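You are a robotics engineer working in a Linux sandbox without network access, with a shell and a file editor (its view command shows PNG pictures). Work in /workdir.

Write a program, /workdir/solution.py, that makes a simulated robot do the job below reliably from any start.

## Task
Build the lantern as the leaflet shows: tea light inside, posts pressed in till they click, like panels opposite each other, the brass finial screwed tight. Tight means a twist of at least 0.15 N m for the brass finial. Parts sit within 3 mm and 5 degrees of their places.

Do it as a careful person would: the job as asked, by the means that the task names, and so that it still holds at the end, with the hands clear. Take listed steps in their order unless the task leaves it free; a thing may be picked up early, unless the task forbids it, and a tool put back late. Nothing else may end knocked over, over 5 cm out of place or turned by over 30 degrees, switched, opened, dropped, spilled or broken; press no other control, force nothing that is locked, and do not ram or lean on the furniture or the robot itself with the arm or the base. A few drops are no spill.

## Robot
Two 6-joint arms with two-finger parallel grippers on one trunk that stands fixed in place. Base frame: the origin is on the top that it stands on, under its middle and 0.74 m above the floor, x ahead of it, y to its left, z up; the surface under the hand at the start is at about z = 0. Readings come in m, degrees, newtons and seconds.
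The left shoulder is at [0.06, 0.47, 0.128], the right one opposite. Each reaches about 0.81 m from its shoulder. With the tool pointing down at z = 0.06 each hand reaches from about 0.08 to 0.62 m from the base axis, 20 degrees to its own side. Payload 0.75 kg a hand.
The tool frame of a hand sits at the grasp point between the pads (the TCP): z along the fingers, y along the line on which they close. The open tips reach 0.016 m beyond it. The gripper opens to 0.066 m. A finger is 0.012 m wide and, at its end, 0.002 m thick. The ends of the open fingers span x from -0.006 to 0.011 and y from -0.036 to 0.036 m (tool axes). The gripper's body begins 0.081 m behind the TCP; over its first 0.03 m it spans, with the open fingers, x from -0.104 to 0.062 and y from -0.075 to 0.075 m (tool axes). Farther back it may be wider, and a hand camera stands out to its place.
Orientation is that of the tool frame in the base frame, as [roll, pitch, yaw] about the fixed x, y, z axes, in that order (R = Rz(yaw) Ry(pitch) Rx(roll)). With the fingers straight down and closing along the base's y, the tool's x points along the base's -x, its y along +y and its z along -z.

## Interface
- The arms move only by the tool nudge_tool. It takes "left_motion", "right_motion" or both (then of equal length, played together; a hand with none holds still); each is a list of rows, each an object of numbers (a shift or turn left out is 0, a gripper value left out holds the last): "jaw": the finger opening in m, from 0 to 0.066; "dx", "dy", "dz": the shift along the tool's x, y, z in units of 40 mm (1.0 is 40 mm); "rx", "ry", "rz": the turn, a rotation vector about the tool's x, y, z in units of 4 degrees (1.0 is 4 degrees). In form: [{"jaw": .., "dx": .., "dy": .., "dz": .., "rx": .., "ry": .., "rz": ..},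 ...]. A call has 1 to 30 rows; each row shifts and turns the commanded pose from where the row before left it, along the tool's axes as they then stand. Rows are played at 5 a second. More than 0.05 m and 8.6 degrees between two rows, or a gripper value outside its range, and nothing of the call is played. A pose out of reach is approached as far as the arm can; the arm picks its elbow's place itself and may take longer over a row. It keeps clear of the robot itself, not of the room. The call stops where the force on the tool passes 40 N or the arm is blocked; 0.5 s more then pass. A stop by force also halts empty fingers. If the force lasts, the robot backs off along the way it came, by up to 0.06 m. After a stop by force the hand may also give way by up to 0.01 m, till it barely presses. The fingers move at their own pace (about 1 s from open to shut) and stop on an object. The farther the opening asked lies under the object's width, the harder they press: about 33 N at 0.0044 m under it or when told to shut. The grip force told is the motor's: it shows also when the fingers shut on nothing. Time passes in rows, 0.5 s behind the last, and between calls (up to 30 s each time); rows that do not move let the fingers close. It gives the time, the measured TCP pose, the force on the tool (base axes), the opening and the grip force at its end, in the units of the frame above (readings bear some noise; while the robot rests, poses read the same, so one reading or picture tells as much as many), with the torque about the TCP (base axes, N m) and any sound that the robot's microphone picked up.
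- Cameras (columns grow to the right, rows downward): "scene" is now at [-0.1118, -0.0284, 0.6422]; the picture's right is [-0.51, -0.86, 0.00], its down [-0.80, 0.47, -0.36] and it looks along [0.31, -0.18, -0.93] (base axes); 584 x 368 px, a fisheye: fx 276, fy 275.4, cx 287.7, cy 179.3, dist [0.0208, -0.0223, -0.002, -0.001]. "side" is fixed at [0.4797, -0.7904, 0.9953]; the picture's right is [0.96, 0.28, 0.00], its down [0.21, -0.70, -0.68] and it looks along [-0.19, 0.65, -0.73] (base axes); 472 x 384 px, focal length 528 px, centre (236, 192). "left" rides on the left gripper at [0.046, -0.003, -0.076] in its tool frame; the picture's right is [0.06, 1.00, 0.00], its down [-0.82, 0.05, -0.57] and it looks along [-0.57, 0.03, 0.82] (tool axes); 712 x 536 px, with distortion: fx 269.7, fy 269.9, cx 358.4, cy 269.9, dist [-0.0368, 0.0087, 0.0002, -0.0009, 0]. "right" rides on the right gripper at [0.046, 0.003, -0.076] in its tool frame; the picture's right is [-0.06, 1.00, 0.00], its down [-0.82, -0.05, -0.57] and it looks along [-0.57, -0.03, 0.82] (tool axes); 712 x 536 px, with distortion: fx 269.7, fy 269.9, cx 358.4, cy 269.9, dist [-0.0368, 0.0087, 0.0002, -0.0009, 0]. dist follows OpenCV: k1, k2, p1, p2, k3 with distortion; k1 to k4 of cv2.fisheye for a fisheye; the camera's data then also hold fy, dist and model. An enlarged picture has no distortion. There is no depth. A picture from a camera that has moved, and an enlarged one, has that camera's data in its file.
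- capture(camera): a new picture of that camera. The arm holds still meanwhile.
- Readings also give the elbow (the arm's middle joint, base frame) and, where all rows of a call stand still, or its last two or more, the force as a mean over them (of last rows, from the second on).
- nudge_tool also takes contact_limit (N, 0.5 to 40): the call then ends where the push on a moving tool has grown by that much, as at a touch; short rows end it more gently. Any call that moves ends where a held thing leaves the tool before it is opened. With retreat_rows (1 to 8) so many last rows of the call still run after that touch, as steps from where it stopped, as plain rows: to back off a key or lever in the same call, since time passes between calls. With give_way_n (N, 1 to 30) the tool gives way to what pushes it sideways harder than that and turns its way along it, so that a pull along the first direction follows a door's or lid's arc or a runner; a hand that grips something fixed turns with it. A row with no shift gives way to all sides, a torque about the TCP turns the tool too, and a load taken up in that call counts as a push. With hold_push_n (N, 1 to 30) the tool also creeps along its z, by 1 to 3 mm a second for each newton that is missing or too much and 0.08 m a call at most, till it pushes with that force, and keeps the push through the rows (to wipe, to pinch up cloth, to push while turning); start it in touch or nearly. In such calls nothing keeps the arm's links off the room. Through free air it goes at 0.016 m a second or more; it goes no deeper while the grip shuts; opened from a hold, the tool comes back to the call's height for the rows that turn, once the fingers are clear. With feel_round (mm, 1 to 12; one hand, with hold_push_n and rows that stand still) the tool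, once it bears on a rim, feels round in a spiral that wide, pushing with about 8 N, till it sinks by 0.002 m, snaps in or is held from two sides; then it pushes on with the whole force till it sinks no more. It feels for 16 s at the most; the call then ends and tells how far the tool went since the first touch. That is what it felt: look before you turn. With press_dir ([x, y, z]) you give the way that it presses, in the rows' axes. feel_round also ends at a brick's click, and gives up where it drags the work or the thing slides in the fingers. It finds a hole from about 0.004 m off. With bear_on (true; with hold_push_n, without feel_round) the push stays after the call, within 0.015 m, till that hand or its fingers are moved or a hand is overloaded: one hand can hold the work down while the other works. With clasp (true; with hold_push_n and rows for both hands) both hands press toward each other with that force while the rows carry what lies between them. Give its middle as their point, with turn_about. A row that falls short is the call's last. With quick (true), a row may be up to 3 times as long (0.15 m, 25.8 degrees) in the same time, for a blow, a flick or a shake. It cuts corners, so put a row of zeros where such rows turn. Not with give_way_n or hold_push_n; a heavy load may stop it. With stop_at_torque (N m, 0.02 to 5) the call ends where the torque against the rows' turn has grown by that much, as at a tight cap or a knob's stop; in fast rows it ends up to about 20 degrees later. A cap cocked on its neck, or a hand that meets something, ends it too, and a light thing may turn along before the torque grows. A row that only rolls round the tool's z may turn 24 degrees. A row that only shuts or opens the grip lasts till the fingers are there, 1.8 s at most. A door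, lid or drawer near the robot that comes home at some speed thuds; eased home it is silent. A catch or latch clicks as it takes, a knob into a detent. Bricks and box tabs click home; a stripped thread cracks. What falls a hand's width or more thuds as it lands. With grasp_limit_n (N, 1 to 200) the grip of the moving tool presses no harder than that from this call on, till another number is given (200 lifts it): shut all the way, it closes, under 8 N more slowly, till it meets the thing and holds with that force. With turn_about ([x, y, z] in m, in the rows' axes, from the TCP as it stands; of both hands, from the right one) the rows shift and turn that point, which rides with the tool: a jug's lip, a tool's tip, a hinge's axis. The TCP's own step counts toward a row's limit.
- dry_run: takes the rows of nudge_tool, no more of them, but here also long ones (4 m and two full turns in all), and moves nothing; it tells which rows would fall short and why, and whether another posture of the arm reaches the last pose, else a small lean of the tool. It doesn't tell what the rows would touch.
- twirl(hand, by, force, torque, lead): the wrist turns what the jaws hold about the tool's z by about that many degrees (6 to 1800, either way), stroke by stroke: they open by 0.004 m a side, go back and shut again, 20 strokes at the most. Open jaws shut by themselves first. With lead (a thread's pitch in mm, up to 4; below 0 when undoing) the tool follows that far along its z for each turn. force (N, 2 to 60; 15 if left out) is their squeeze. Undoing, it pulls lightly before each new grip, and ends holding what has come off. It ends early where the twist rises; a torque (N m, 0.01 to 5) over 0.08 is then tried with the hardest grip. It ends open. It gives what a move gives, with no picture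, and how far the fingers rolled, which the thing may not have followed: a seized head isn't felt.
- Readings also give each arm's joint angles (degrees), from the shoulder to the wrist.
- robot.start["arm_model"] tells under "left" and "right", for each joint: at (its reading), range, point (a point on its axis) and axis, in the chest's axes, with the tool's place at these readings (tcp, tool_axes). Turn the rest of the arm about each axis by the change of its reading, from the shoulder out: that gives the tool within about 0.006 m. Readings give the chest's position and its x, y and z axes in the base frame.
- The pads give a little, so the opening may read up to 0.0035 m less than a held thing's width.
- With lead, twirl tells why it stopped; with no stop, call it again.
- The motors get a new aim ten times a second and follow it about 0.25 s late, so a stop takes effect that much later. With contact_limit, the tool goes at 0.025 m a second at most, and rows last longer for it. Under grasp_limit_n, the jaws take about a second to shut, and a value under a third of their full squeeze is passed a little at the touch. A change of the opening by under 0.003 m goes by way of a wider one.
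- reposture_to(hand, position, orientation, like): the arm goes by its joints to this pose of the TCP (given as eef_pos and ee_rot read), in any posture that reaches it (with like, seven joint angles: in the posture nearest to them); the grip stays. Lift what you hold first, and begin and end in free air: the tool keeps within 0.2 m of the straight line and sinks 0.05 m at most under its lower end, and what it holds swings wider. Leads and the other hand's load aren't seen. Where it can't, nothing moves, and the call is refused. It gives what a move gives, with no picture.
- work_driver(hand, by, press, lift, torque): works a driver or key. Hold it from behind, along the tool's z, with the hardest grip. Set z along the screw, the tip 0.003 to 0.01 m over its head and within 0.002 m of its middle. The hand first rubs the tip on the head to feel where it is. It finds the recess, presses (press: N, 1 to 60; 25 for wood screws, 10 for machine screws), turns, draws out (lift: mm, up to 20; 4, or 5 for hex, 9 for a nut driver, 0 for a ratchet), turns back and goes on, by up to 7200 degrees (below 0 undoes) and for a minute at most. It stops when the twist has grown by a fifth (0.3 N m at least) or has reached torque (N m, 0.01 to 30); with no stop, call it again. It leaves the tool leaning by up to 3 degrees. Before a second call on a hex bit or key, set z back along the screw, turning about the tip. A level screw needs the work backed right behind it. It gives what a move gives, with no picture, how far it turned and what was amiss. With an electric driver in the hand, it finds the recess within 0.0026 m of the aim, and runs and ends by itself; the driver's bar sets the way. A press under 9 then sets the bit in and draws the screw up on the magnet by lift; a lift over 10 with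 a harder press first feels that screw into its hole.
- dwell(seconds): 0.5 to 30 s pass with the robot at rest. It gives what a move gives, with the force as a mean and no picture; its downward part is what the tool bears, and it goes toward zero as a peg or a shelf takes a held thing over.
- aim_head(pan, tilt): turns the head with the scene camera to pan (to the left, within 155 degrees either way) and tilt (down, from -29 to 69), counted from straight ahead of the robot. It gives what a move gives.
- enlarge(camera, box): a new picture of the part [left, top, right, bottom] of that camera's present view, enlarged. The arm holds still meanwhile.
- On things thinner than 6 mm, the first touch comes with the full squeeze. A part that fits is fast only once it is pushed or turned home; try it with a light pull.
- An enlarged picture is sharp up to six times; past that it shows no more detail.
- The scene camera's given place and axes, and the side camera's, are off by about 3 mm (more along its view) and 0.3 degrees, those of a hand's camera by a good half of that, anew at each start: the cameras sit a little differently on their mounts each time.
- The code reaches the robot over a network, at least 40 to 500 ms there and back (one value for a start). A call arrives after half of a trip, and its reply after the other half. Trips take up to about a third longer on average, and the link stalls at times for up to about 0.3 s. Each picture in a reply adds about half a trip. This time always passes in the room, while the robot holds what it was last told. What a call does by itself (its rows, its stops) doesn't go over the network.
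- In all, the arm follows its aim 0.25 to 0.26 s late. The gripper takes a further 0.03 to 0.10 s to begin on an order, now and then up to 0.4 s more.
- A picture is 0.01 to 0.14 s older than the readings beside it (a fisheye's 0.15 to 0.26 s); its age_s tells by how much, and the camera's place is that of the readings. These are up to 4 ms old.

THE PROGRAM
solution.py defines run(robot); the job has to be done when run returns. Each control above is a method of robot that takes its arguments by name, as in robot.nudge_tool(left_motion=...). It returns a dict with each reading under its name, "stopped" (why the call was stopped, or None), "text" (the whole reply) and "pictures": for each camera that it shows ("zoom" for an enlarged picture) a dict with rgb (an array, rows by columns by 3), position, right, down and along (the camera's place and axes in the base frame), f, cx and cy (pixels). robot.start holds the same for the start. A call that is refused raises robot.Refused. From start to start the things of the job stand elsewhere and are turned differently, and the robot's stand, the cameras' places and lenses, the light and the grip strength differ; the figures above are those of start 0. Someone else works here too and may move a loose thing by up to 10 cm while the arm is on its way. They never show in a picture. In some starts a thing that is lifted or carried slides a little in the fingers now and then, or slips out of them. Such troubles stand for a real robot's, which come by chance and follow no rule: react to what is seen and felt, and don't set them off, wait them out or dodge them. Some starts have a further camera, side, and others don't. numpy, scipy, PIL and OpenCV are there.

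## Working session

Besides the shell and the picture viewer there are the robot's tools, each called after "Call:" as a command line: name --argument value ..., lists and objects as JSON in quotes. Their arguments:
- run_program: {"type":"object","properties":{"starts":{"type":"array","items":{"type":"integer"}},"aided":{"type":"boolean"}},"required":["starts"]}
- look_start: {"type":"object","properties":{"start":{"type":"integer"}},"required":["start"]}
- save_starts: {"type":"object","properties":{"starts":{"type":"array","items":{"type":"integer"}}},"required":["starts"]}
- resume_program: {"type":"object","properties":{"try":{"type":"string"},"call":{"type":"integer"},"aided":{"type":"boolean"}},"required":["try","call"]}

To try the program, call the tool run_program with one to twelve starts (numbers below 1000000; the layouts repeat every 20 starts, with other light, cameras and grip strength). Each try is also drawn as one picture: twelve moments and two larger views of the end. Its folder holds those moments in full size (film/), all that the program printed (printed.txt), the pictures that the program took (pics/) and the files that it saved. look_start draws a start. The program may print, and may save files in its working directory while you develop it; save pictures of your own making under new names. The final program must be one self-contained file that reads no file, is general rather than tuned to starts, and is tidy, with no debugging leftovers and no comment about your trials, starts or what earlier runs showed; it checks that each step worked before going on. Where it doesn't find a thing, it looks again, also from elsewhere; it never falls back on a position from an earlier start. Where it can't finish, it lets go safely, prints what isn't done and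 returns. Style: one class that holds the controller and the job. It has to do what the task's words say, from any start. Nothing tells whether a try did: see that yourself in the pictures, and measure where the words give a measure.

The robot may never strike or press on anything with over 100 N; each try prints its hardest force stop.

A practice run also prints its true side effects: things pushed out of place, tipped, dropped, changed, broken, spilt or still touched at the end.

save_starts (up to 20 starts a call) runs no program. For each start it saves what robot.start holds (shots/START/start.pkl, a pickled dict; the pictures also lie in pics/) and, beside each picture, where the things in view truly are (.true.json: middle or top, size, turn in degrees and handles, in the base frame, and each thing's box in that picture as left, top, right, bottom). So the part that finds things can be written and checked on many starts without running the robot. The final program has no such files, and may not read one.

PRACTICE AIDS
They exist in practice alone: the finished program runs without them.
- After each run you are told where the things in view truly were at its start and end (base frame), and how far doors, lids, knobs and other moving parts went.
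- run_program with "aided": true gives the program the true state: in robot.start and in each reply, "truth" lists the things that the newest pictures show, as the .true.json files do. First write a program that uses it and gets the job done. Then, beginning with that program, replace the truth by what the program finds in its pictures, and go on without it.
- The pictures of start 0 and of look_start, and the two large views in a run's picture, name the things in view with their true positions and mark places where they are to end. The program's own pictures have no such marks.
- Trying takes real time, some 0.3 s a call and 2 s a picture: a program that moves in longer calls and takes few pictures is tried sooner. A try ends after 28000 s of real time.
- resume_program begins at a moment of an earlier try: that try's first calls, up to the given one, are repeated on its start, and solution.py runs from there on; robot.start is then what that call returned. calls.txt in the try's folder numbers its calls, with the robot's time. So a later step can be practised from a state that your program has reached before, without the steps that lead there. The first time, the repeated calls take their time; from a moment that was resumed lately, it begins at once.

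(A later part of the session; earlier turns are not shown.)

```bash
cd /workdir; ls; ls src dev; wc src/*.py; cat src/a_geom.py
```

```text
__pycache__
dev
out
pics
runs
shots
solution.py
src
start0
dev:
build.sh
devtail.py
dv.py
e1.py
e10.py
e11.py
e12.py
e13.py
e14.py
e15.py
e16.py
e17.py
e18.py
e2.py
e3.py
e4.py
e5.py
e6.py
e7.py
e8.py
e9.py
geo.py
k1.py
k10.py
k11.py
k12.py
k13.py
k14.py
k15.py
k16.py
k17.py
k18.py
k19.py
k2.py
k20.py
k3.py
k4.py
k5.py
k6.py
k7.py
k8.py
k9.py
kin.py
lay.py
lg.py
loc.py
m1.py
m2.py
m3.py
m4.py
m5.py
m6.py
m7.py
main.py
meas.py
mock.py
n.sh
ov.py
p1.py
p1s.sh
pre.py
r1.py
t1.py
t2.py
t3.py
t4.py
truth.py
xi.py
xlib.py
xs.py

src:
a_geom.py
b_vision.py
c_arm.py
d_look.py
e_plan.py
f_job.py
  293  1928 14392 src/a_geom.py
  316  2155 16932 src/b_vision.py
  353  2079 17834 src/c_arm.py
  191  1238 11404 src/d_look.py
  127   993  7942 src/e_plan.py
  501  3001 27260 src/f_job.py
 1781 11394 95764 total
"""Builds the art deco lantern of the leaflet with two arms.

All places are kept in the board's frame: its origin lies on the table under the middle of the
lantern, its axes run along the grid that is printed on the mat.  That grid tells where each camera
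truly is, and so also how the arms' readings err.  Parts are found by fitting the edges of their
known shapes to the pictures.  Lengths are in metres and angles in degrees, unless said otherwise.
"""
from collections import Counter
from types import SimpleNamespace

import cv2
import numpy as np
from scipy.spatial.transform import Rotation

MM = 0.001
DEG = np.pi / 180
UP = np.array([0.0, 0.0, 1.0])
HANDS = ("left", "right")
CORNERS = ((1, -1), (-1, -1), (1, 1), (-1, 1))


# ---------------------------------------------------------------------------- poses

def pose(at=(0, 0, 0), turn=(0, 0, 0)):
    """The pose with this origin, turned by this rotation vector."""
    result = np.eye(4)
    result[:3, :3] = cv2.Rodrigues(np.array(turn, float) * DEG)[0]
    result[:3, 3] = at
    return result


def inverse(frame):
    result = np.eye(4)
    result[:3, :3] = frame[:3, :3].T
    result[:3, 3] = -frame[:3, 3] @ frame[:3, :3]
    return result


def carry(frame, points):
    """Points given in a frame, in the axes in which the frame is given."""
    return np.asarray(points) @ frame[:3, :3].T + frame[:3, 3]


def gap(start, end):
    """Shift and turn (radians) from one pose to another, along the outer axes."""
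    turn = Rotation.from_matrix(end[:3, :3] @ start[:3, :3].T).as_rotvec()
    return np.r_[end[:3, 3] - start[:3, 3], turn]


def moved(frame, step):
    """The pose after a step as gap() gives it."""
    result = pose(turn=np.asarray(step[3:]) / DEG) @ frame
    result[:3, 3] = frame[:3, 3] + step[:3]
    return result


def raised(frame, height):
    return pose(UP * height) @ frame


def turned(frame, turns):
    """The frame turned about its own z in so many even steps."""
    return [frame @ pose(turn=(0, 0, yaw)) for yaw in np.arange(turns) * 360 / turns]


def yaw_of(frame):
    return np.arctan2(frame[1, 0] - frame[0, 1], frame[0, 0] + frame[1, 1]) / DEG


def lean_of(frame):
    return np.arccos(np.clip(frame[2, 2], -1, 1)) / DEG


def unit(vectors):
    return vectors / (np.linalg.norm(vectors, axis=-1, keepdims=True) + 1e-12)


# ---------------------------------------------------------------------------- shapes, drawn in mm

def ring(z, width, sides=4, at=(0, 0), depth=None):
    angles = (np.arange(sides) + 0.5) * 2 * np.pi / sides
    radius = 0.5 / np.cos(np.pi / sides)
    return np.c_[at[0] + width * radius * np.cos(angles),
                 at[1] + (depth or width) * radius * np.sin(angles), np.full(sides, z)] * MM


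def loft(low, high):
    """The convex solid between two rings.  Its edges hold both ends and both faces' normals."""
    def ahead(points):
        return np.roll(points, -1, 0)
    sides = unit(np.cross(ahead(low) - low, high - low))
    top = np.tile(unit(np.cross(high[1] - high[0], high[2] - high[1])), (len(low), 1))
    normals = np.r_[sides, top[:1], -top[:1]]
    corners = np.r_[low, high]
    edges = np.r_[np.stack([low, ahead(low), sides, -top], 1), np.stack([high, ahead(high), sides, top], 1),
                  np.stack([low, high, sides, np.roll(sides, 1, 0)], 1)]
    return SimpleNamespace(corners=corners, edges=edges,
                           planes=np.c_[normals, -(corners @ normals.T).max(0)])


def prism(low, high, width, sides=4, at=(0, 0), top=None):
    return loft(ring(low, width, sides, at), ring(high, top or width, sides, at))


def lathe(sides, *profile):
    """Solids stacked along a profile of heights and widths; where two meet flush, they share one edge."""
    solids = [prism(low, high, width, sides, top=top) for (low, width), (high, top) in zip(profile, profile[1:]) if high > low]
    for below, above in list(zip(solids, solids[1:]))[::-1]:
        if np.allclose(below.corners[sides:], above.corners[:sides]):
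            below.edges[sides:2 * sides, 3] = above.edges[:sides, 2]
            above.edges = above.edges[sides:]
    return solids


def block(xs, ys, zs):
    return loft(*[ring(z, xs[1] - xs[0], 4, (np.mean(xs), np.mean(ys)), ys[1] - ys[0]) for z in zs])


def marks(points, normal=UP, closed=True):
    """Lines that show on a face, such as the rim of a hole."""
    normals = np.tile(normal, (len(points), 1))
    return np.stack([points, np.roll(points, -1, 0), normals, normals], 1)[:None if closed else -1]


def along_edges(edges, spacing):
    """Evenly spread points on edges, and the edge of each."""
    counts = np.maximum(np.linalg.norm(edges[:, 1] - edges[:, 0], axis=1) / spacing, 1).astype(int)
    shares = np.concatenate([(np.arange(count) + 0.5) / count for count in counts])
    edges = np.repeat(edges, counts, 0)
    return edges[:, 0] + shares[:, None] * (edges[:, 1] - edges[:, 0]), edges


def shape(solids, lines=(), spacing=2, colour=None, lies=(), **facts):
    """A thing made of convex solids: points on its edges and in its body for the cameras, and a skin for clearances."""
    outline = np.concatenate([solid.edges for solid in solids])
    points, edges = along_edges(np.concatenate([outline, *lines]), spacing * MM)
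    corners = np.concatenate([solid.corners for solid in solids])
    skin = np.r_[corners, along_edges(outline, 0.011)[0]]
    skin = skin[np.unique(np.round(skin / 0.004), axis=0, return_index=True)[1]]
    main = solids[0].corners
    body = np.random.default_rng(0).dirichlet(np.full(len(main), 2 / len(main)), 30) @ main
    return SimpleNamespace(solids=solids, points=points, tangents=unit(edges[:, 1] - edges[:, 0]), faces=edges[:, 2:],
                           corners=corners, skin=skin, body=np.r_[body, 2 * main.mean(0) - body], middle=main.mean(0),
                           colour=colour, lies=lies, **facts)


def joined(form, other, seat):
    """A shape with another one fixed to it."""
    added = dict(points=carry(seat, other.points), corners=carry(seat, other.corners), skin=carry(seat, other.skin),
                 tangents=other.tangents @ seat[:3, :3].T, faces=other.faces @ seat[:3, :3].T)
    return SimpleNamespace(**{**vars(form), "solids": form.solids + placed(other.solids, seat),
                              **{key: np.concatenate([getattr(form, key), more]) for key, more in added.items()}})


def placed(solids, frame):
    back = inverse(frame)
    return [SimpleNamespace(corners=carry(frame, solid.corners), planes=solid.planes @ back) for solid in solids]


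def distances(points, solids):
    """How far each point lies outside each solid (below zero inside it)."""
    planes = np.concatenate([solid.planes for solid in solids])
    starts = np.cumsum([0] + [len(solid.planes) for solid in solids[:-1]])
    return np.maximum.reduceat(points @ planes[:, :3].T + planes[:, 3], starts, 1)


def in_sight(points, eye, solids):
    """Which points no solid hides from the eye."""
    result, ways = np.ones(len(points), bool), unit(points - eye)
    for solid in solids:
        middle = solid.corners.mean(0)
        size, far = np.linalg.norm(solid.corners - middle, axis=1).max(), np.linalg.norm(middle - eye)
        chosen = np.flatnonzero(result & (far <= size or ways @ (middle - eye) > np.sqrt(far ** 2 - size ** 2)))
        if len(chosen):
            here = solid.planes[:, :3] @ points[chosen].T + solid.planes[:, 3:] + 0.15 * MM
            slope = solid.planes[:, :3] @ eye[:, None] + solid.planes[:, 3:] - here
            cross = -here / np.where(abs(slope) < 1e-9, 1e-9, slope)
            result[chosen] = (cross * (slope < 0)).max(0).clip(0) >= np.where(slope < 0, 1, cross).min(0).clip(None, 1)
    return result


def groove_lines():
    lines = []
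    for yaw in (0, 90, 180, 270):
        side = pose(turn=(0, 0, yaw))
        lines += [marks(carry(side, np.array([[8, y, 10], [8, y, 116]]) * MM), side[:3, 0], False) for y in (-2, 2)]
    return lines


def finger(opening, side):
    """The two solids of one finger in the tool's frame."""
    inner = opening / MM / 2
    rings = [ring(z, width, 4, (x, side * (inner + near + thick / 2)), thick) for z, width, x, near, thick in
             ((-80, 60, 0, 6, 24), (-35, 41, 0, 3, 22), (16, 12, 2, 0, 3))]
    return [loft(rings[0], rings[1]), loft(rings[1], rings[2])]


# ---------------------------------------------------------------------------- the kit and the robot

MAT = 9 * MM
PITCH = np.array([0.00998, 0.01])
GRID_START = np.array([0.0001, 0.005])
SOCKET = 48
SOCKETS = [(x * SOCKET, y * SOCKET) for x, y in CORNERS]

LOW_TILTS = (15, 30, 0, 42, -15, -30, 7, 22, 36, -7, -22)

# width: between the fingers; turns: how many ways round it looks the same; grips: the fingers' tilt and the height of
# their tips on it (mm), best first; lift: how far it is raised from where it stands; rims: how high above its seat it
# may catch on something on the way down; force: what presses it home (N)
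PANEL = shape([block((-43.5, 43.5), (-1.5, 1.5), (0, 104))], spacing=3, width=0.003, turns=2,
              grips=[(10, 58), (20, 70), (0, 48), (30, 78), (-10, 58), (40, 84), (-20, 70), (50, 86), (-30, 78), (-42, 84)],
              lift=0.032, rims=[0.114, 0.106], force=5)
SHAPES = {
    "base": shape([prism(0, 11.7, 135.6), prism(11.7, 22.2, 124)],
                  [marks(ring(22.2, 40.2, 24))] + [marks(ring(22.2, 16.8, 4, at)) for at in SOCKETS], 3, "black", turns=4),
    "tea light": shape([prism(0, 23.8, 37.7, 24), prism(23.8, 40, 9, 8, top=3)], [marks(ring(23.8, 30, 24))], 2, "white",
                       width=0.038, turns=24, lies=(90, 140), grips=[(tilt, 15) for tilt in LOW_TILTS], lift=0.02, rims=[0.010], force=4),
    "post": shape([prism(0, 116, 16), prism(116, 121, 6.2, 12), prism(121, 124, 6.2, 12, top=2.5)], groove_lines(), 3, "black",
                  width=0.016, turns=4, lies=(90,), grips=[(tilt, height) for height in (48, 66) for tilt in (30, 20, 40, 8, -15, -30)],
                  lift=0.032, rims=[0.010], force=15),
    "tree panel": PANEL,
    "sunburst panel": PANEL,
    "roof": shape([prism(0, 8.1, 124), prism(8.1, 22, 55.6), prism(22, 45, 7.7), prism(45, 57, 5.8, 12)],
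                  [marks(ring(8.1, 7.5, 12, at)) for at in SOCKETS], 3, "black",
                  width=0.056, turns=4, grips=[(tilt, 11) for tilt in LOW_TILTS], lift=0.02, rims=[0.008], force=6),
    "copper step": shape([prism(0, 12, 41.7)], [marks(ring(12, 9))], 2, "copper", width=0.042, turns=4,
                         grips=[(tilt, 3) for tilt in LOW_TILTS], lift=0.02, rims=[0.035, 0.023], force=4),
    "black step": shape([prism(0, 12, 27.8)], [marks(ring(12, 9))], 1.5, "black", width=0.028, turns=4,
                        grips=[(tilt, 3) for tilt in LOW_TILTS], lift=0.02, rims=[0.023, 0.011], force=4),
    "finial": shape(lathe(12, (0, 23), (14, 23), (16, 14.8), (20.5, 14.8), (22, 8.5), (27, 8.5), (36, 1.2)), (), 1.5, "brass",
                    width=0.023, turns=24, lies=(116, 90),
                    grips=[(tilt, 3) for tilt in sorted(LOW_TILTS, key=abs)], lift=0.02, rims=[0.011], force=4),
}

# The leaflet's steps, each with the seat of its part in the frame of the base
STEPS = [(kind, pose(np.array(at) * MM, (0, 0, yaw))) for kind, at, yaw in (
    ("tea light", (0, 0, 12), 0), *[("post", (x, y, 12), 0) for x, y in SOCKETS],
    ("tree panel", (0, SOCKET, 22), 0), ("tree panel", (0, -SOCKET, 22), 0),
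    ("sunburst panel", (SOCKET, 0, 22), 90), ("sunburst panel", (-SOCKET, 0, 22), 90),
    ("roof", (0, 0, 128), 0), ("copper step", (0, 0, 150), 0), ("black step", (0, 0, 162), 0), ("finial", (0, 0, 174), 0))]

BOARD = block((-100, 200), (-295, 295), (0, 9))
BOARD_SIDES = block((-100, 200), (-295, 295), (-900, 900))
HOLDER = block((-72, 27), (149, 246), (9, 29))
RACK = block((-72, 114), (-259, -151), (9, 29))
TABLE = block((-900, 900), (-900, 900), (-50, 0))
LEAFLET = loft(ring(0, 215, 4, (318, 8), 450), ring(270, 110, 4, (370, 8), 450))
TRAYS = [block((3, 265), sorted((side * 317, side * 520)), (0, 55)) for side in (1, -1)]
SHIRTS = [loft(ring(55, 220, 4, (135, y), 170), ring(125, 110, 4, (135, y), 80)) for y in (420, -420)]
SURROUNDINGS = [LEAFLET] + TRAYS + SHIRTS

PAD = np.array([0.001, 0.0, 0.009])
LENS = block((40, 61), (-9, 9), (-90, -70))
PALM = [block((-32, 31), (-76, 76), (-104, -80)), block((-33, 28), (-26, 26), (-215, -104)),
        block((-104, -33), (-28, 28), (-136, -92))]
FINGER_SKIN = np.minimum(shape(finger(0, 1)).skin, [1, 1, 0.014])
PALM_SKIN = shape(PALM + [LENS]).skin
MAST = [prism(0, 30, 124, 8), prism(30, 600, 70, 8)]
PEDESTAL = [prism(0, 170, 204, 8), block((-230, 0), (-75, 75), (0, 90))]

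LYING = 45

POST_HOLES = [pose((x * MM, y * MM, MAT)) for x in (5, -50) for y in (225, 170)]
PANEL_SLOTS = [pose((x * MM, -0.205, MAT), (0, 0, 90)) for x in (-57, -5, 47, 99)]
LOOSE = ("roof", "tea light", "copper step", "black step", "finial")
VANTAGES = ((-90, 0, 0, 0.15, 0.22), (-20, -15, 0.08, 0.17, 0.21), (-110, 25, 0.03, 0.12, 0.19),
            (-60, -15, 0.1, 0.08, 0.19), (-45, 0, 0.06, 0.1, 0.2), (-75, -15, 0.12, 0.12, 0.18))
LOOKOUTS = np.array([(0.16, -0.22, 0), (0.02, -0.28, 0), (0, 0.28, 0), (0.14, 0.2, 0), (0.14, 0, 0), (0, 0.11, 0), (0, -0.11, 0),
                     (-0.14, 0.22, 0), (-0.14, -0.22, 0), (-0.12, 0, 0)])


def level_grid(half_x, half_y, cell, height):
    return np.stack(np.meshgrid(np.arange(-half_x, half_x, cell), np.arange(-half_y, half_y, cell), [height],
                                indexing="ij"), -1)[:, :, 0]


def floor_at(points, floors=(BOARD,)):
    """The height of the table, or of the highest of some level solids on it, under points."""
    flat, heights = np.reshape(points, (-1, 3)) * [1, 1, 0], [0]
    for solid in floors:
        top = solid.corners[:, 2].max()
        heights = np.maximum(heights, top * (distances(flat + UP * (top - 0.003), [solid])[:, 0] < 0))
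    return heights.reshape(np.shape(points)[:-1])


def resting(form, spot, yaw, lean, spin=0, floors=(BOARD,)):
    """The pose of a shape that leans toward a bearing, with its body over a spot and its lowest point on the floor."""
    frame = pose(turn=(0, 0, yaw)) @ pose(turn=(0, lean, 0)) @ pose(turn=(0, 0, spin))
    frame[:2, 3] = (spot - carry(frame, form.middle))[:2]
    points = carry(frame, form.points)
    frame[2, 3] = (floor_at(points, floors) - points[:, 2]).max()
    return frame
```

```bash
cd /workdir; cat src/b_vision.py
```

```text
# ---------------------------------------------------------------------------- pictures

def lens_pose(picture):
    result = pose(picture["position"])
    axes = np.array([picture["right"], picture["down"], picture["along"]]).T
    result[:3, :3] = Rotation.from_matrix(axes).as_matrix()
    return result


def raw_pixels(picture, local):
    """Where points in the camera's frame lie in its plain, distorted picture."""
    side = np.linalg.norm(local[:, :2], axis=1, keepdims=True) + 1e-9
    angle = np.arctan2(side, local[:, 2:])
    first, second = picture.get("dist", (0, 0))[:2]
    radius = angle if picture.get("model") == "fisheye" else np.tan(np.minimum(angle, 1.1))
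    radius = radius * (1 + first * radius ** 2 + second * radius ** 4)
    return local[:, :2] / side * radius * picture["f"] + [picture["cx"], picture["cy"]]


def pixels(view, points):
    local = (points - view.lens[:3, 3]) @ view.lens[:3, :3]
    return local[..., :2] / np.maximum(local[..., 2:], 1e-3) * view.f + view.centre


def rays(view, spots):
    flat = (spots - view.centre) / view.f
    return unit(np.concatenate([flat, np.ones_like(flat[..., :1])], -1))


def on_plane(lens, directions, height=MAT):
    """Where rays of the camera meet a level plane, and after what length."""
    directions = directions @ lens[:3, :3].T
    lengths = (height - lens[2, 3]) / np.minimum(directions[..., 2], -1e-3)
    return lens[:3, 3] + directions * lengths[..., None], lengths


def sample(image, spots):
    spots = spots.astype(np.float32)
    return cv2.remap(image, spots[..., 0], spots[..., 1], cv2.INTER_LINEAR, borderMode=cv2.BORDER_REPLICATE)


def within(view, spots, margin=3):
    return ((spots > margin) & (spots < np.array(view.rgb.shape[1::-1]) - 1 - margin)).all(-1)


def disc(size):
    return cv2.getStructuringElement(cv2.MORPH_ELLIPSE, (int(size) | 1,) * 2)


def bare_mat(points, eye, margin=0.0):
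    """Which points of the mat's plane are mat that the board's own fittings leave in sight."""
    def inside(where, solid, extra):
        low, high = solid.corners.min(0)[:2], solid.corners.max(0)[:2]
        return ((where[..., :2] > low - extra) & (where[..., :2] < high + extra)).all(-1)
    bare = inside(points, BOARD, -margin)
    for solid in (SHAPES["base"].solids[0], HOLDER, RACK):
        for share in (0, 0.018 / (eye[2] - MAT)):
            bare &= ~inside(points + (eye - points) * share, solid, margin)
    return bare


def grid_lines(view):
    """Rays to points on the mat's bright lines, which way each line runs, their weights, and rays to the mat."""
    height, width = view.rgb.shape[:2]
    logs = np.log(view.rgb.astype(np.float32) + 8)
    coarse = rays(view, np.stack(np.meshgrid(np.arange(2, width, 4), np.arange(2, height, 4)), -1))
    ground, lengths = on_plane(view.lens, coarse)
    smooth = cv2.GaussianBlur(logs, (0, 0), 1.5)
    green, light = smooth[..., 1] - smooth[..., 0], smooth[..., 1]
    likely = bare_mat(ground, view.lens[:3, 3], 0.005) & (light[2::4, 2::4] > np.log(60))
    if likely.sum() < 50:
        return None
    level = np.percentile(green[2::4, 2::4][likely], 70)
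    usual = np.median(light[2::4, 2::4][likely & (green[2::4, 2::4] > level - 0.03)])
    blur = max(1.0, view.f * 0.01 / np.median(lengths[likely]) / 14)
    mat = ((green > level - 0.06) & (light > usual - 0.5)).astype(np.uint8)
    mat = cv2.morphologyEx(mat, cv2.MORPH_CLOSE, disc(3 * blur))
    row, column = np.nonzero(cv2.erode(mat, disc(6 * blur)))
    grey = cv2.GaussianBlur(logs.mean(-1), (0, 0), blur)
    gx, gy, xx, yy, xy = [cv2.Sobel(grey, cv2.CV_32F, a, b)[row, column] / scale
                          for a, b, scale in ((1, 0, 8), (0, 1, 8), (2, 0, 4), (0, 2, 4), (1, 1, 4))]
    spread = np.hypot((xx - yy) / 2, xy)
    bend = (xx + yy) / 2 - spread
    angle = 0.5 * np.arctan2(-2 * xy, yy - xx)
    across = np.c_[np.cos(angle), np.sin(angle)]
    offset = across * (-(gx * across[:, 0] + gy * across[:, 1]) / np.minimum(bend, -1e-9))[:, None]
    crest = np.flatnonzero((bend * blur ** 2 < -0.006) & (abs(offset).max(1) < 0.55) & (spread > -0.3 * bend))
    if len(crest) < 200:
        return None
    crest = np.random.default_rng(0).permutation(crest)[:6000]
    spots = np.c_[column, row][crest] + offset[crest]
    directions = rays(view, spots)
    planes = unit(np.cross(directions, rays(view, spots + across[crest, ::-1] * [-1, 1]))) @ view.lens[:3, :3].T
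    square = abs(planes[:, :2]).min(1) < 0.22
    weights = np.minimum(bend[crest] / np.median(bend[crest]), 2.0)
    plain = cv2.erode(mat, disc(3))[2::4, 2::4] > 0
    return SimpleNamespace(rays=directions[square], axes=abs(planes[square, :2]).argmax(1), weights=weights[square],
                           blur=blur, mat=coarse[plain], colour=np.median(smooth[2::4, 2::4][plain], 0))


def off_grid(values, axes):
    return (values - GRID_START[axes] + PITCH[axes] / 2) % PITCH[axes] - PITCH[axes] / 2


def grow_grid(view, lines, patch, middle):
    """Fits the camera's pose to a patch of grid lines and then, as it gets surer, to all of them."""
    each, axes = np.arange(len(lines.axes)), lines.axes
    ground = on_plane(view.lens, lines.rays)[0]
    warps = np.stack(np.meshgrid(*[np.arange(-0.16, 0.161, 0.02)] * 2), -1).reshape(-1, 2)
    goal = np.zeros(len(axes))
    for axis in (0, 1):
        chosen = patch & (axes == axis)
        spans = (warps + np.eye(2)[axis]) @ (ground[chosen] - middle)[:, :2].T
        waves = np.exp(2j * np.pi * spans / PITCH[axis]) @ lines.weights[chosen]
        best = abs(waves).argmax()
        start = middle[axis] - off_grid(middle[axis] + np.angle(waves[best]) / 2 / np.pi * PITCH[axis], axis)
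        goal[chosen] = start + spans[best]
    patch = patch & (abs(off_grid(goal, axes)) < 0.002)
    goal -= off_grid(goal, axes)
    lens, prior = view.lens, np.diag([0.02 ** -2] * 3 + [0.07 ** -2] * 3)
    certainty = prior
    for turn in range(14):
        ground, lengths = on_plane(lens, lines.rays)
        reach = ground - lens[:3, 3]
        pull = np.eye(3)[axes]
        pull[:, 2] = -reach[each, axes] / np.minimum(reach[:, 2], -0.005)
        slopes = np.c_[pull, np.cross(reach, pull)]
        noise = np.linalg.norm(pull, axis=1) * lengths / view.f * lines.blur
        if turn < 3:
            errors = ground[each, axes] - goal
            weights = patch / (1 + (errors / 0.003) ** 2)
        else:
            errors = off_grid(ground[each, axes], axes)
            doubt = (slopes @ np.linalg.inv(certainty) * slopes).sum(1)
            weights = (doubt < MM ** 2) / (1 + errors ** 2 / ((0.6 * noise) ** 2 + doubt)) ** 2
        weights = weights * lines.weights / noise ** 2
        certainty = slopes.T @ (slopes * weights[:, None]) + prior
        lens = moved(lens, -np.linalg.solve(certainty, slopes.T @ (weights * errors) + prior @ gap(view.lens, lens)))
    return lens, np.linalg.inv(certainty), np.mean(abs(errors) < np.minimum(0.8 * noise, MM))


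def locate(view, squares=0):
    """The camera's true pose and its covariance, from the mat's grid, and the mat's colour as it sees it.

    The pose in view.lens must be right to half a square, or to so many squares more; then the mat's outline decides.
    """
    lines = grid_lines(view)
    if lines is None or len(lines.axes) < 150:
        return None
    ground, lengths = on_plane(view.lens, lines.rays)
    seeds = ground[::max(1, len(ground) // 60)]
    near = np.linalg.norm(ground - seeds[:, None], axis=2) < 0.025
    merits = np.minimum(*[near @ (lines.weights * (lines.axes == axis) * lengths) for axis in (0, 1)])
    for _ in range(4):
        best = merits.argmax()
        lens, covariance, agreeing = grow_grid(view, lines, near[best], seeds[best])
        if agreeing > 0.7:
            break
        merits = merits * (np.linalg.norm(seeds - seeds[best], axis=1) > 0.03)
    else:
        return None
    if squares:
        mat = on_plane(lens, lines.mat[::max(1, len(lines.mat) // 3000)])[0]
        steps = range(-squares, squares + 1)
        shifts = np.array([(x * PITCH[0], y * PITCH[1], 0) for x in steps for y in steps])
        lens[:3, 3] += shifts[np.argmax([bare_mat(mat + shift, lens[:3, 3] + shift).sum() for shift in shifts])]
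    return SimpleNamespace(lens=lens, covariance=covariance, colour=lines.colour)


def edge_image(view):
    """The picture without the grid's thin lines, in tones whose steps weigh alike in light and shade."""
    line = view.f * 0.0011 / max(view.lens[2, 3] * 1.2, 0.1) + 2.5
    tones = cv2.GaussianBlur(np.sqrt(view.rgb.astype(np.float32) + 4), (0, 0), 0.7)
    return cv2.morphologyEx(tones, cv2.MORPH_OPEN, disc(line))


def colour_masks(view, mat):
    """Where the picture has each of the kit's colours, judged against the mat's."""
    logs = np.log(cv2.GaussianBlur(view.rgb.astype(np.float32), (0, 0), 1) + 8) - mat
    light, red, yellow = logs.mean(-1), logs[..., 0] - logs[..., 1], logs[..., 1] - logs[..., 2]
    masks = {"white": (light > -0.45) & (abs(red - 0.125) < 0.055) & (abs(yellow - 0.015) < 0.06),
             "black": (light < -0.55) & (abs(red - 0.19) < 0.15) & (yellow < 0.35),
             "copper": (red > 0.45) & (yellow < 1.15 * red),
             "brass": (yellow > 0.33) & (yellow > 1.4 * red)}
    return {colour: mask.astype(np.float32) for colour, mask in masks.items()}


def shown(view, points):
    """Which of some points the picture shows."""
    result = within(view, pixels(view, points))
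    result[result] = in_sight(points[result], view.lens[:3, 3], view.screens)
    return result


def share_of(colour, points, views):
    """How many of the points that the pictures show have a colour, as a share; a half if too few are shown."""
    hits = np.concatenate([sample(view.colours[colour], pixels(view, points)[None])[0, shown(view, points)] for view in views])
    return hits.mean() if len(hits) >= 12 else 0.5


def likely_places(form, views, floors):
    """Spots, bearings and leans at which the shape would cover a patch of its colour, the likeliest first."""
    shapes = [(yaw, 0) for yaw in np.arange(0, 360 / form.turns, 15)]
    shapes += [(yaw, lean) for lean in form.lies for yaw in range(0, 360, 15)]
    cells = level_grid(0.28, 0.42, 0.004, 0.0)
    cells[..., 2] = floor_at(cells, floors) + min(0.55 * form.solids[0].corners[:, 2].max(), 0.014)
    votes, counts = np.zeros(cells.shape[:2]), 0.3
    for view in views:
        clear = cv2.erode(shown(view, cells).astype(np.float32), disc(3))
        votes, counts = votes + clear * (sample(view.colours[form.colour], pixels(view, cells)) - 0.4), counts + clear
    scores = []
    for yaw, lean in shapes:
        frame, fine = resting(form, np.zeros(3), yaw, lean), np.zeros((220, 220), np.uint8)
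        for solid in form.solids:
            cv2.fillConvexPoly(fine, cv2.convexHull(np.int32(carry(frame, solid.corners)[:, 1::-1] / MM + 110.5)), 1)
        around = cv2.dilate(fine, disc(25)) - cv2.dilate(fine, disc(9))
        inside, around = [cv2.resize(16.0 * mask / mask.sum(), (55, 55), interpolation=cv2.INTER_AREA) for mask in (fine, around)]
        scores.append(cv2.filter2D(votes / counts, -1, inside) - cv2.filter2D(votes.clip(0) / counts, -1, around))
    scores, places = np.array(scores), []
    while len(places) < 3 and scores.max() > 0.08:
        spot = cells[np.unravel_index(scores.argmax(), scores.shape)[1:]]
        near = np.linalg.norm((cells - spot)[..., :2], axis=-1) < 0.02 + np.ptp(form.corners, axis=0).max() / 2
        best = scores[:, near].max(1)
        upright = sum(lean == 0 for _, lean in shapes)
        order = [*np.argsort(-best[:upright])[:2], *upright + np.argsort(-best[upright:])[:6]]
        places.append([(cells[near][scores[each, near].argmax()], *shapes[each]) for each in order])
        scores[:, near] = 0
    return places


def edges_near(view, form, frame, spread):
    """For each edge point of a shape in sight: the picture's steps across it, and how the pose moves it."""
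    eye = view.lens[:3, 3]
    local_eye = carry(inverse(frame), eye)
    facing = np.einsum("nkj,nj->nk", form.faces, unit(local_eye - form.points))
    crease = (form.faces[:, 0] * form.faces[:, 1]).sum(1)
    drawn = (facing.max(1) > 0) & ((facing.min(1) < 0) | (crease < 0.6) | (crease > 0.9999))
    points = carry(frame, form.points)
    chosen = np.flatnonzero(drawn & within(view, pixels(view, points)))
    chosen = chosen[in_sight(form.points[chosen], local_eye, form.solids)]
    chosen = chosen[in_sight(points[chosen], eye, view.screens)]
    if len(chosen) < 8:
        return None
    points, outline = points[chosen], facing[chosen].min(1) < 0
    spots = pixels(view, points)
    along = unit(pixels(view, points + form.tangents[chosen] @ frame[:3, :3].T * 1e-4) - spots)
    across = along[:, ::-1] * [1, -1]
    pull = np.stack([((pixels(view, points + 1e-5 * axis) - spots) * across).sum(1) / 1e-5 for axis in np.eye(3)], 1)
    slopes = np.c_[pull, np.cross(points - frame[:3, 3], pull)]
    reach = int(np.clip(3 * np.linalg.norm(slopes @ spread, axis=1).max(), 5, 70))
    offsets = np.arange(-reach - 2, reach + 3)
    line = spots[:, None] + offsets[:, None] * across[:, None]
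    profile = sum(sample(view.tones, line + shift * along[:, None]) for shift in (-2, 0, 2)) / 3
    steps = np.sqrt(((profile[:, 2:] - profile[:, :-2]) ** 2).mean(2))
    before, here, after = steps[:, :-2], steps[:, 1:-1], steps[:, 2:]
    places = offsets[2:-2] + (before - after) / np.minimum(2 * (before + after - 2 * here), -1e-6)
    strengths = np.where(outline[:, None], here / (here + 1.5), 0.4 * here / (here + 0.4))
    outward = np.sign((pull * (form.faces[chosen].sum(1) @ frame[:3, :3].T)).sum(1))
    brighter = (profile[:, 3:-1] - profile[:, 1:-3]).sum(2) * outward[:, None] > 0
    if form.colour == "black":
        strengths = np.where(brighter | ~outline[:, None], strengths, np.minimum(strengths, 0.25))
    strengths = strengths * ((here >= before) & (here > after))
    best = np.argsort(-strengths / (1 + (offsets[2:-2] / reach) ** 2), 1)[:, :4]
    return slopes, np.take_along_axis(places, best, 1).clip(-99, 99), np.take_along_axis(strengths, best, 1)


def fit(form, guess, spread, views):
    """The pose near the guess at which the shape's edges lie on the pictures' edges.

    The columns of spread are the likely errors of the guess.  A random search that narrows down comes first and
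    least squares end it.  The result holds the pose, how well the edges match (0 to 1) and the covariance.
    """
    random = np.random.default_rng(0)
    mean, root = np.zeros(6), np.eye(6)
    for stage in range(5):
        frame, start = moved(guess, spread @ mean), mean
        found = [edges_near(view, form, frame, spread @ root) for view in views]
        found = [each for each in found if each]
        if not found:
            return SimpleNamespace(pose=guess, match=0.0, points=0, covariance=spread @ spread.T)
        slopes, places, strengths = [np.concatenate(column) for column in zip(*found)]
        slopes = slopes @ spread
        if stage < 3:
            some = random.permutation(len(slopes))[:300]
            for _ in range(3):
                trials = mean + random.standard_normal((300, 6)) @ root.T
                slack = 1.0 + 0.4 * np.linalg.norm(slopes[some] @ root, axis=1)
                misses = (((trials - start) @ slopes[some].T)[..., None] - places[some]) / slack[:, None]
                scores = (strengths[some] / (1 + misses ** 2)).max(2).mean(1) - 0.002 * (trials ** 2).sum(1)
                best = trials[np.argsort(-scores)[:20]]
                mean = best.mean(0)
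                root = np.linalg.cholesky(0.85 * np.cov(best.T) + 0.15 * root @ root.T)
            continue
        for _ in range(4):
            misses = places - (slopes @ (mean - start))[:, None]
            votes = strengths / (1 + (misses / 1.2) ** 2) ** 2
            nearest = votes.argmax(1)[:, None]
            weights = np.take_along_axis(votes * strengths, nearest, 1)[:, 0]
            certainty = slopes.T @ (slopes * weights[:, None]) * 0.5 + np.eye(6)
            pull = 0.5 * slopes.T @ (weights * np.take_along_axis(misses, nearest, 1)[:, 0]) - mean
            mean = mean + np.linalg.solve(certainty, pull)
        root = np.linalg.cholesky(np.linalg.inv(certainty))
    return SimpleNamespace(pose=moved(guess, spread @ mean), points=len(slopes),
                           match=(strengths / (1 + (misses / 1.5) ** 2)).max(1).mean(),
                           covariance=spread @ root @ root.T @ spread.T)


def doubt(shifts, turns, axes=np.eye(4), about=(0, 0, 0)):
    """A spread for fit(): errors in mm and degrees along some axes, turning about a point beside the origin."""
    spread = np.zeros((6, 6))
    spread[:3, :3] = axes[:3, :3] * np.array(shifts) * MM
    spread[3:, 3:] = axes[:3, :3] * np.array(turns) * DEG
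    spread[:3, 3:] = np.cross(about, spread[3:, 3:].T).T
    return spread
```

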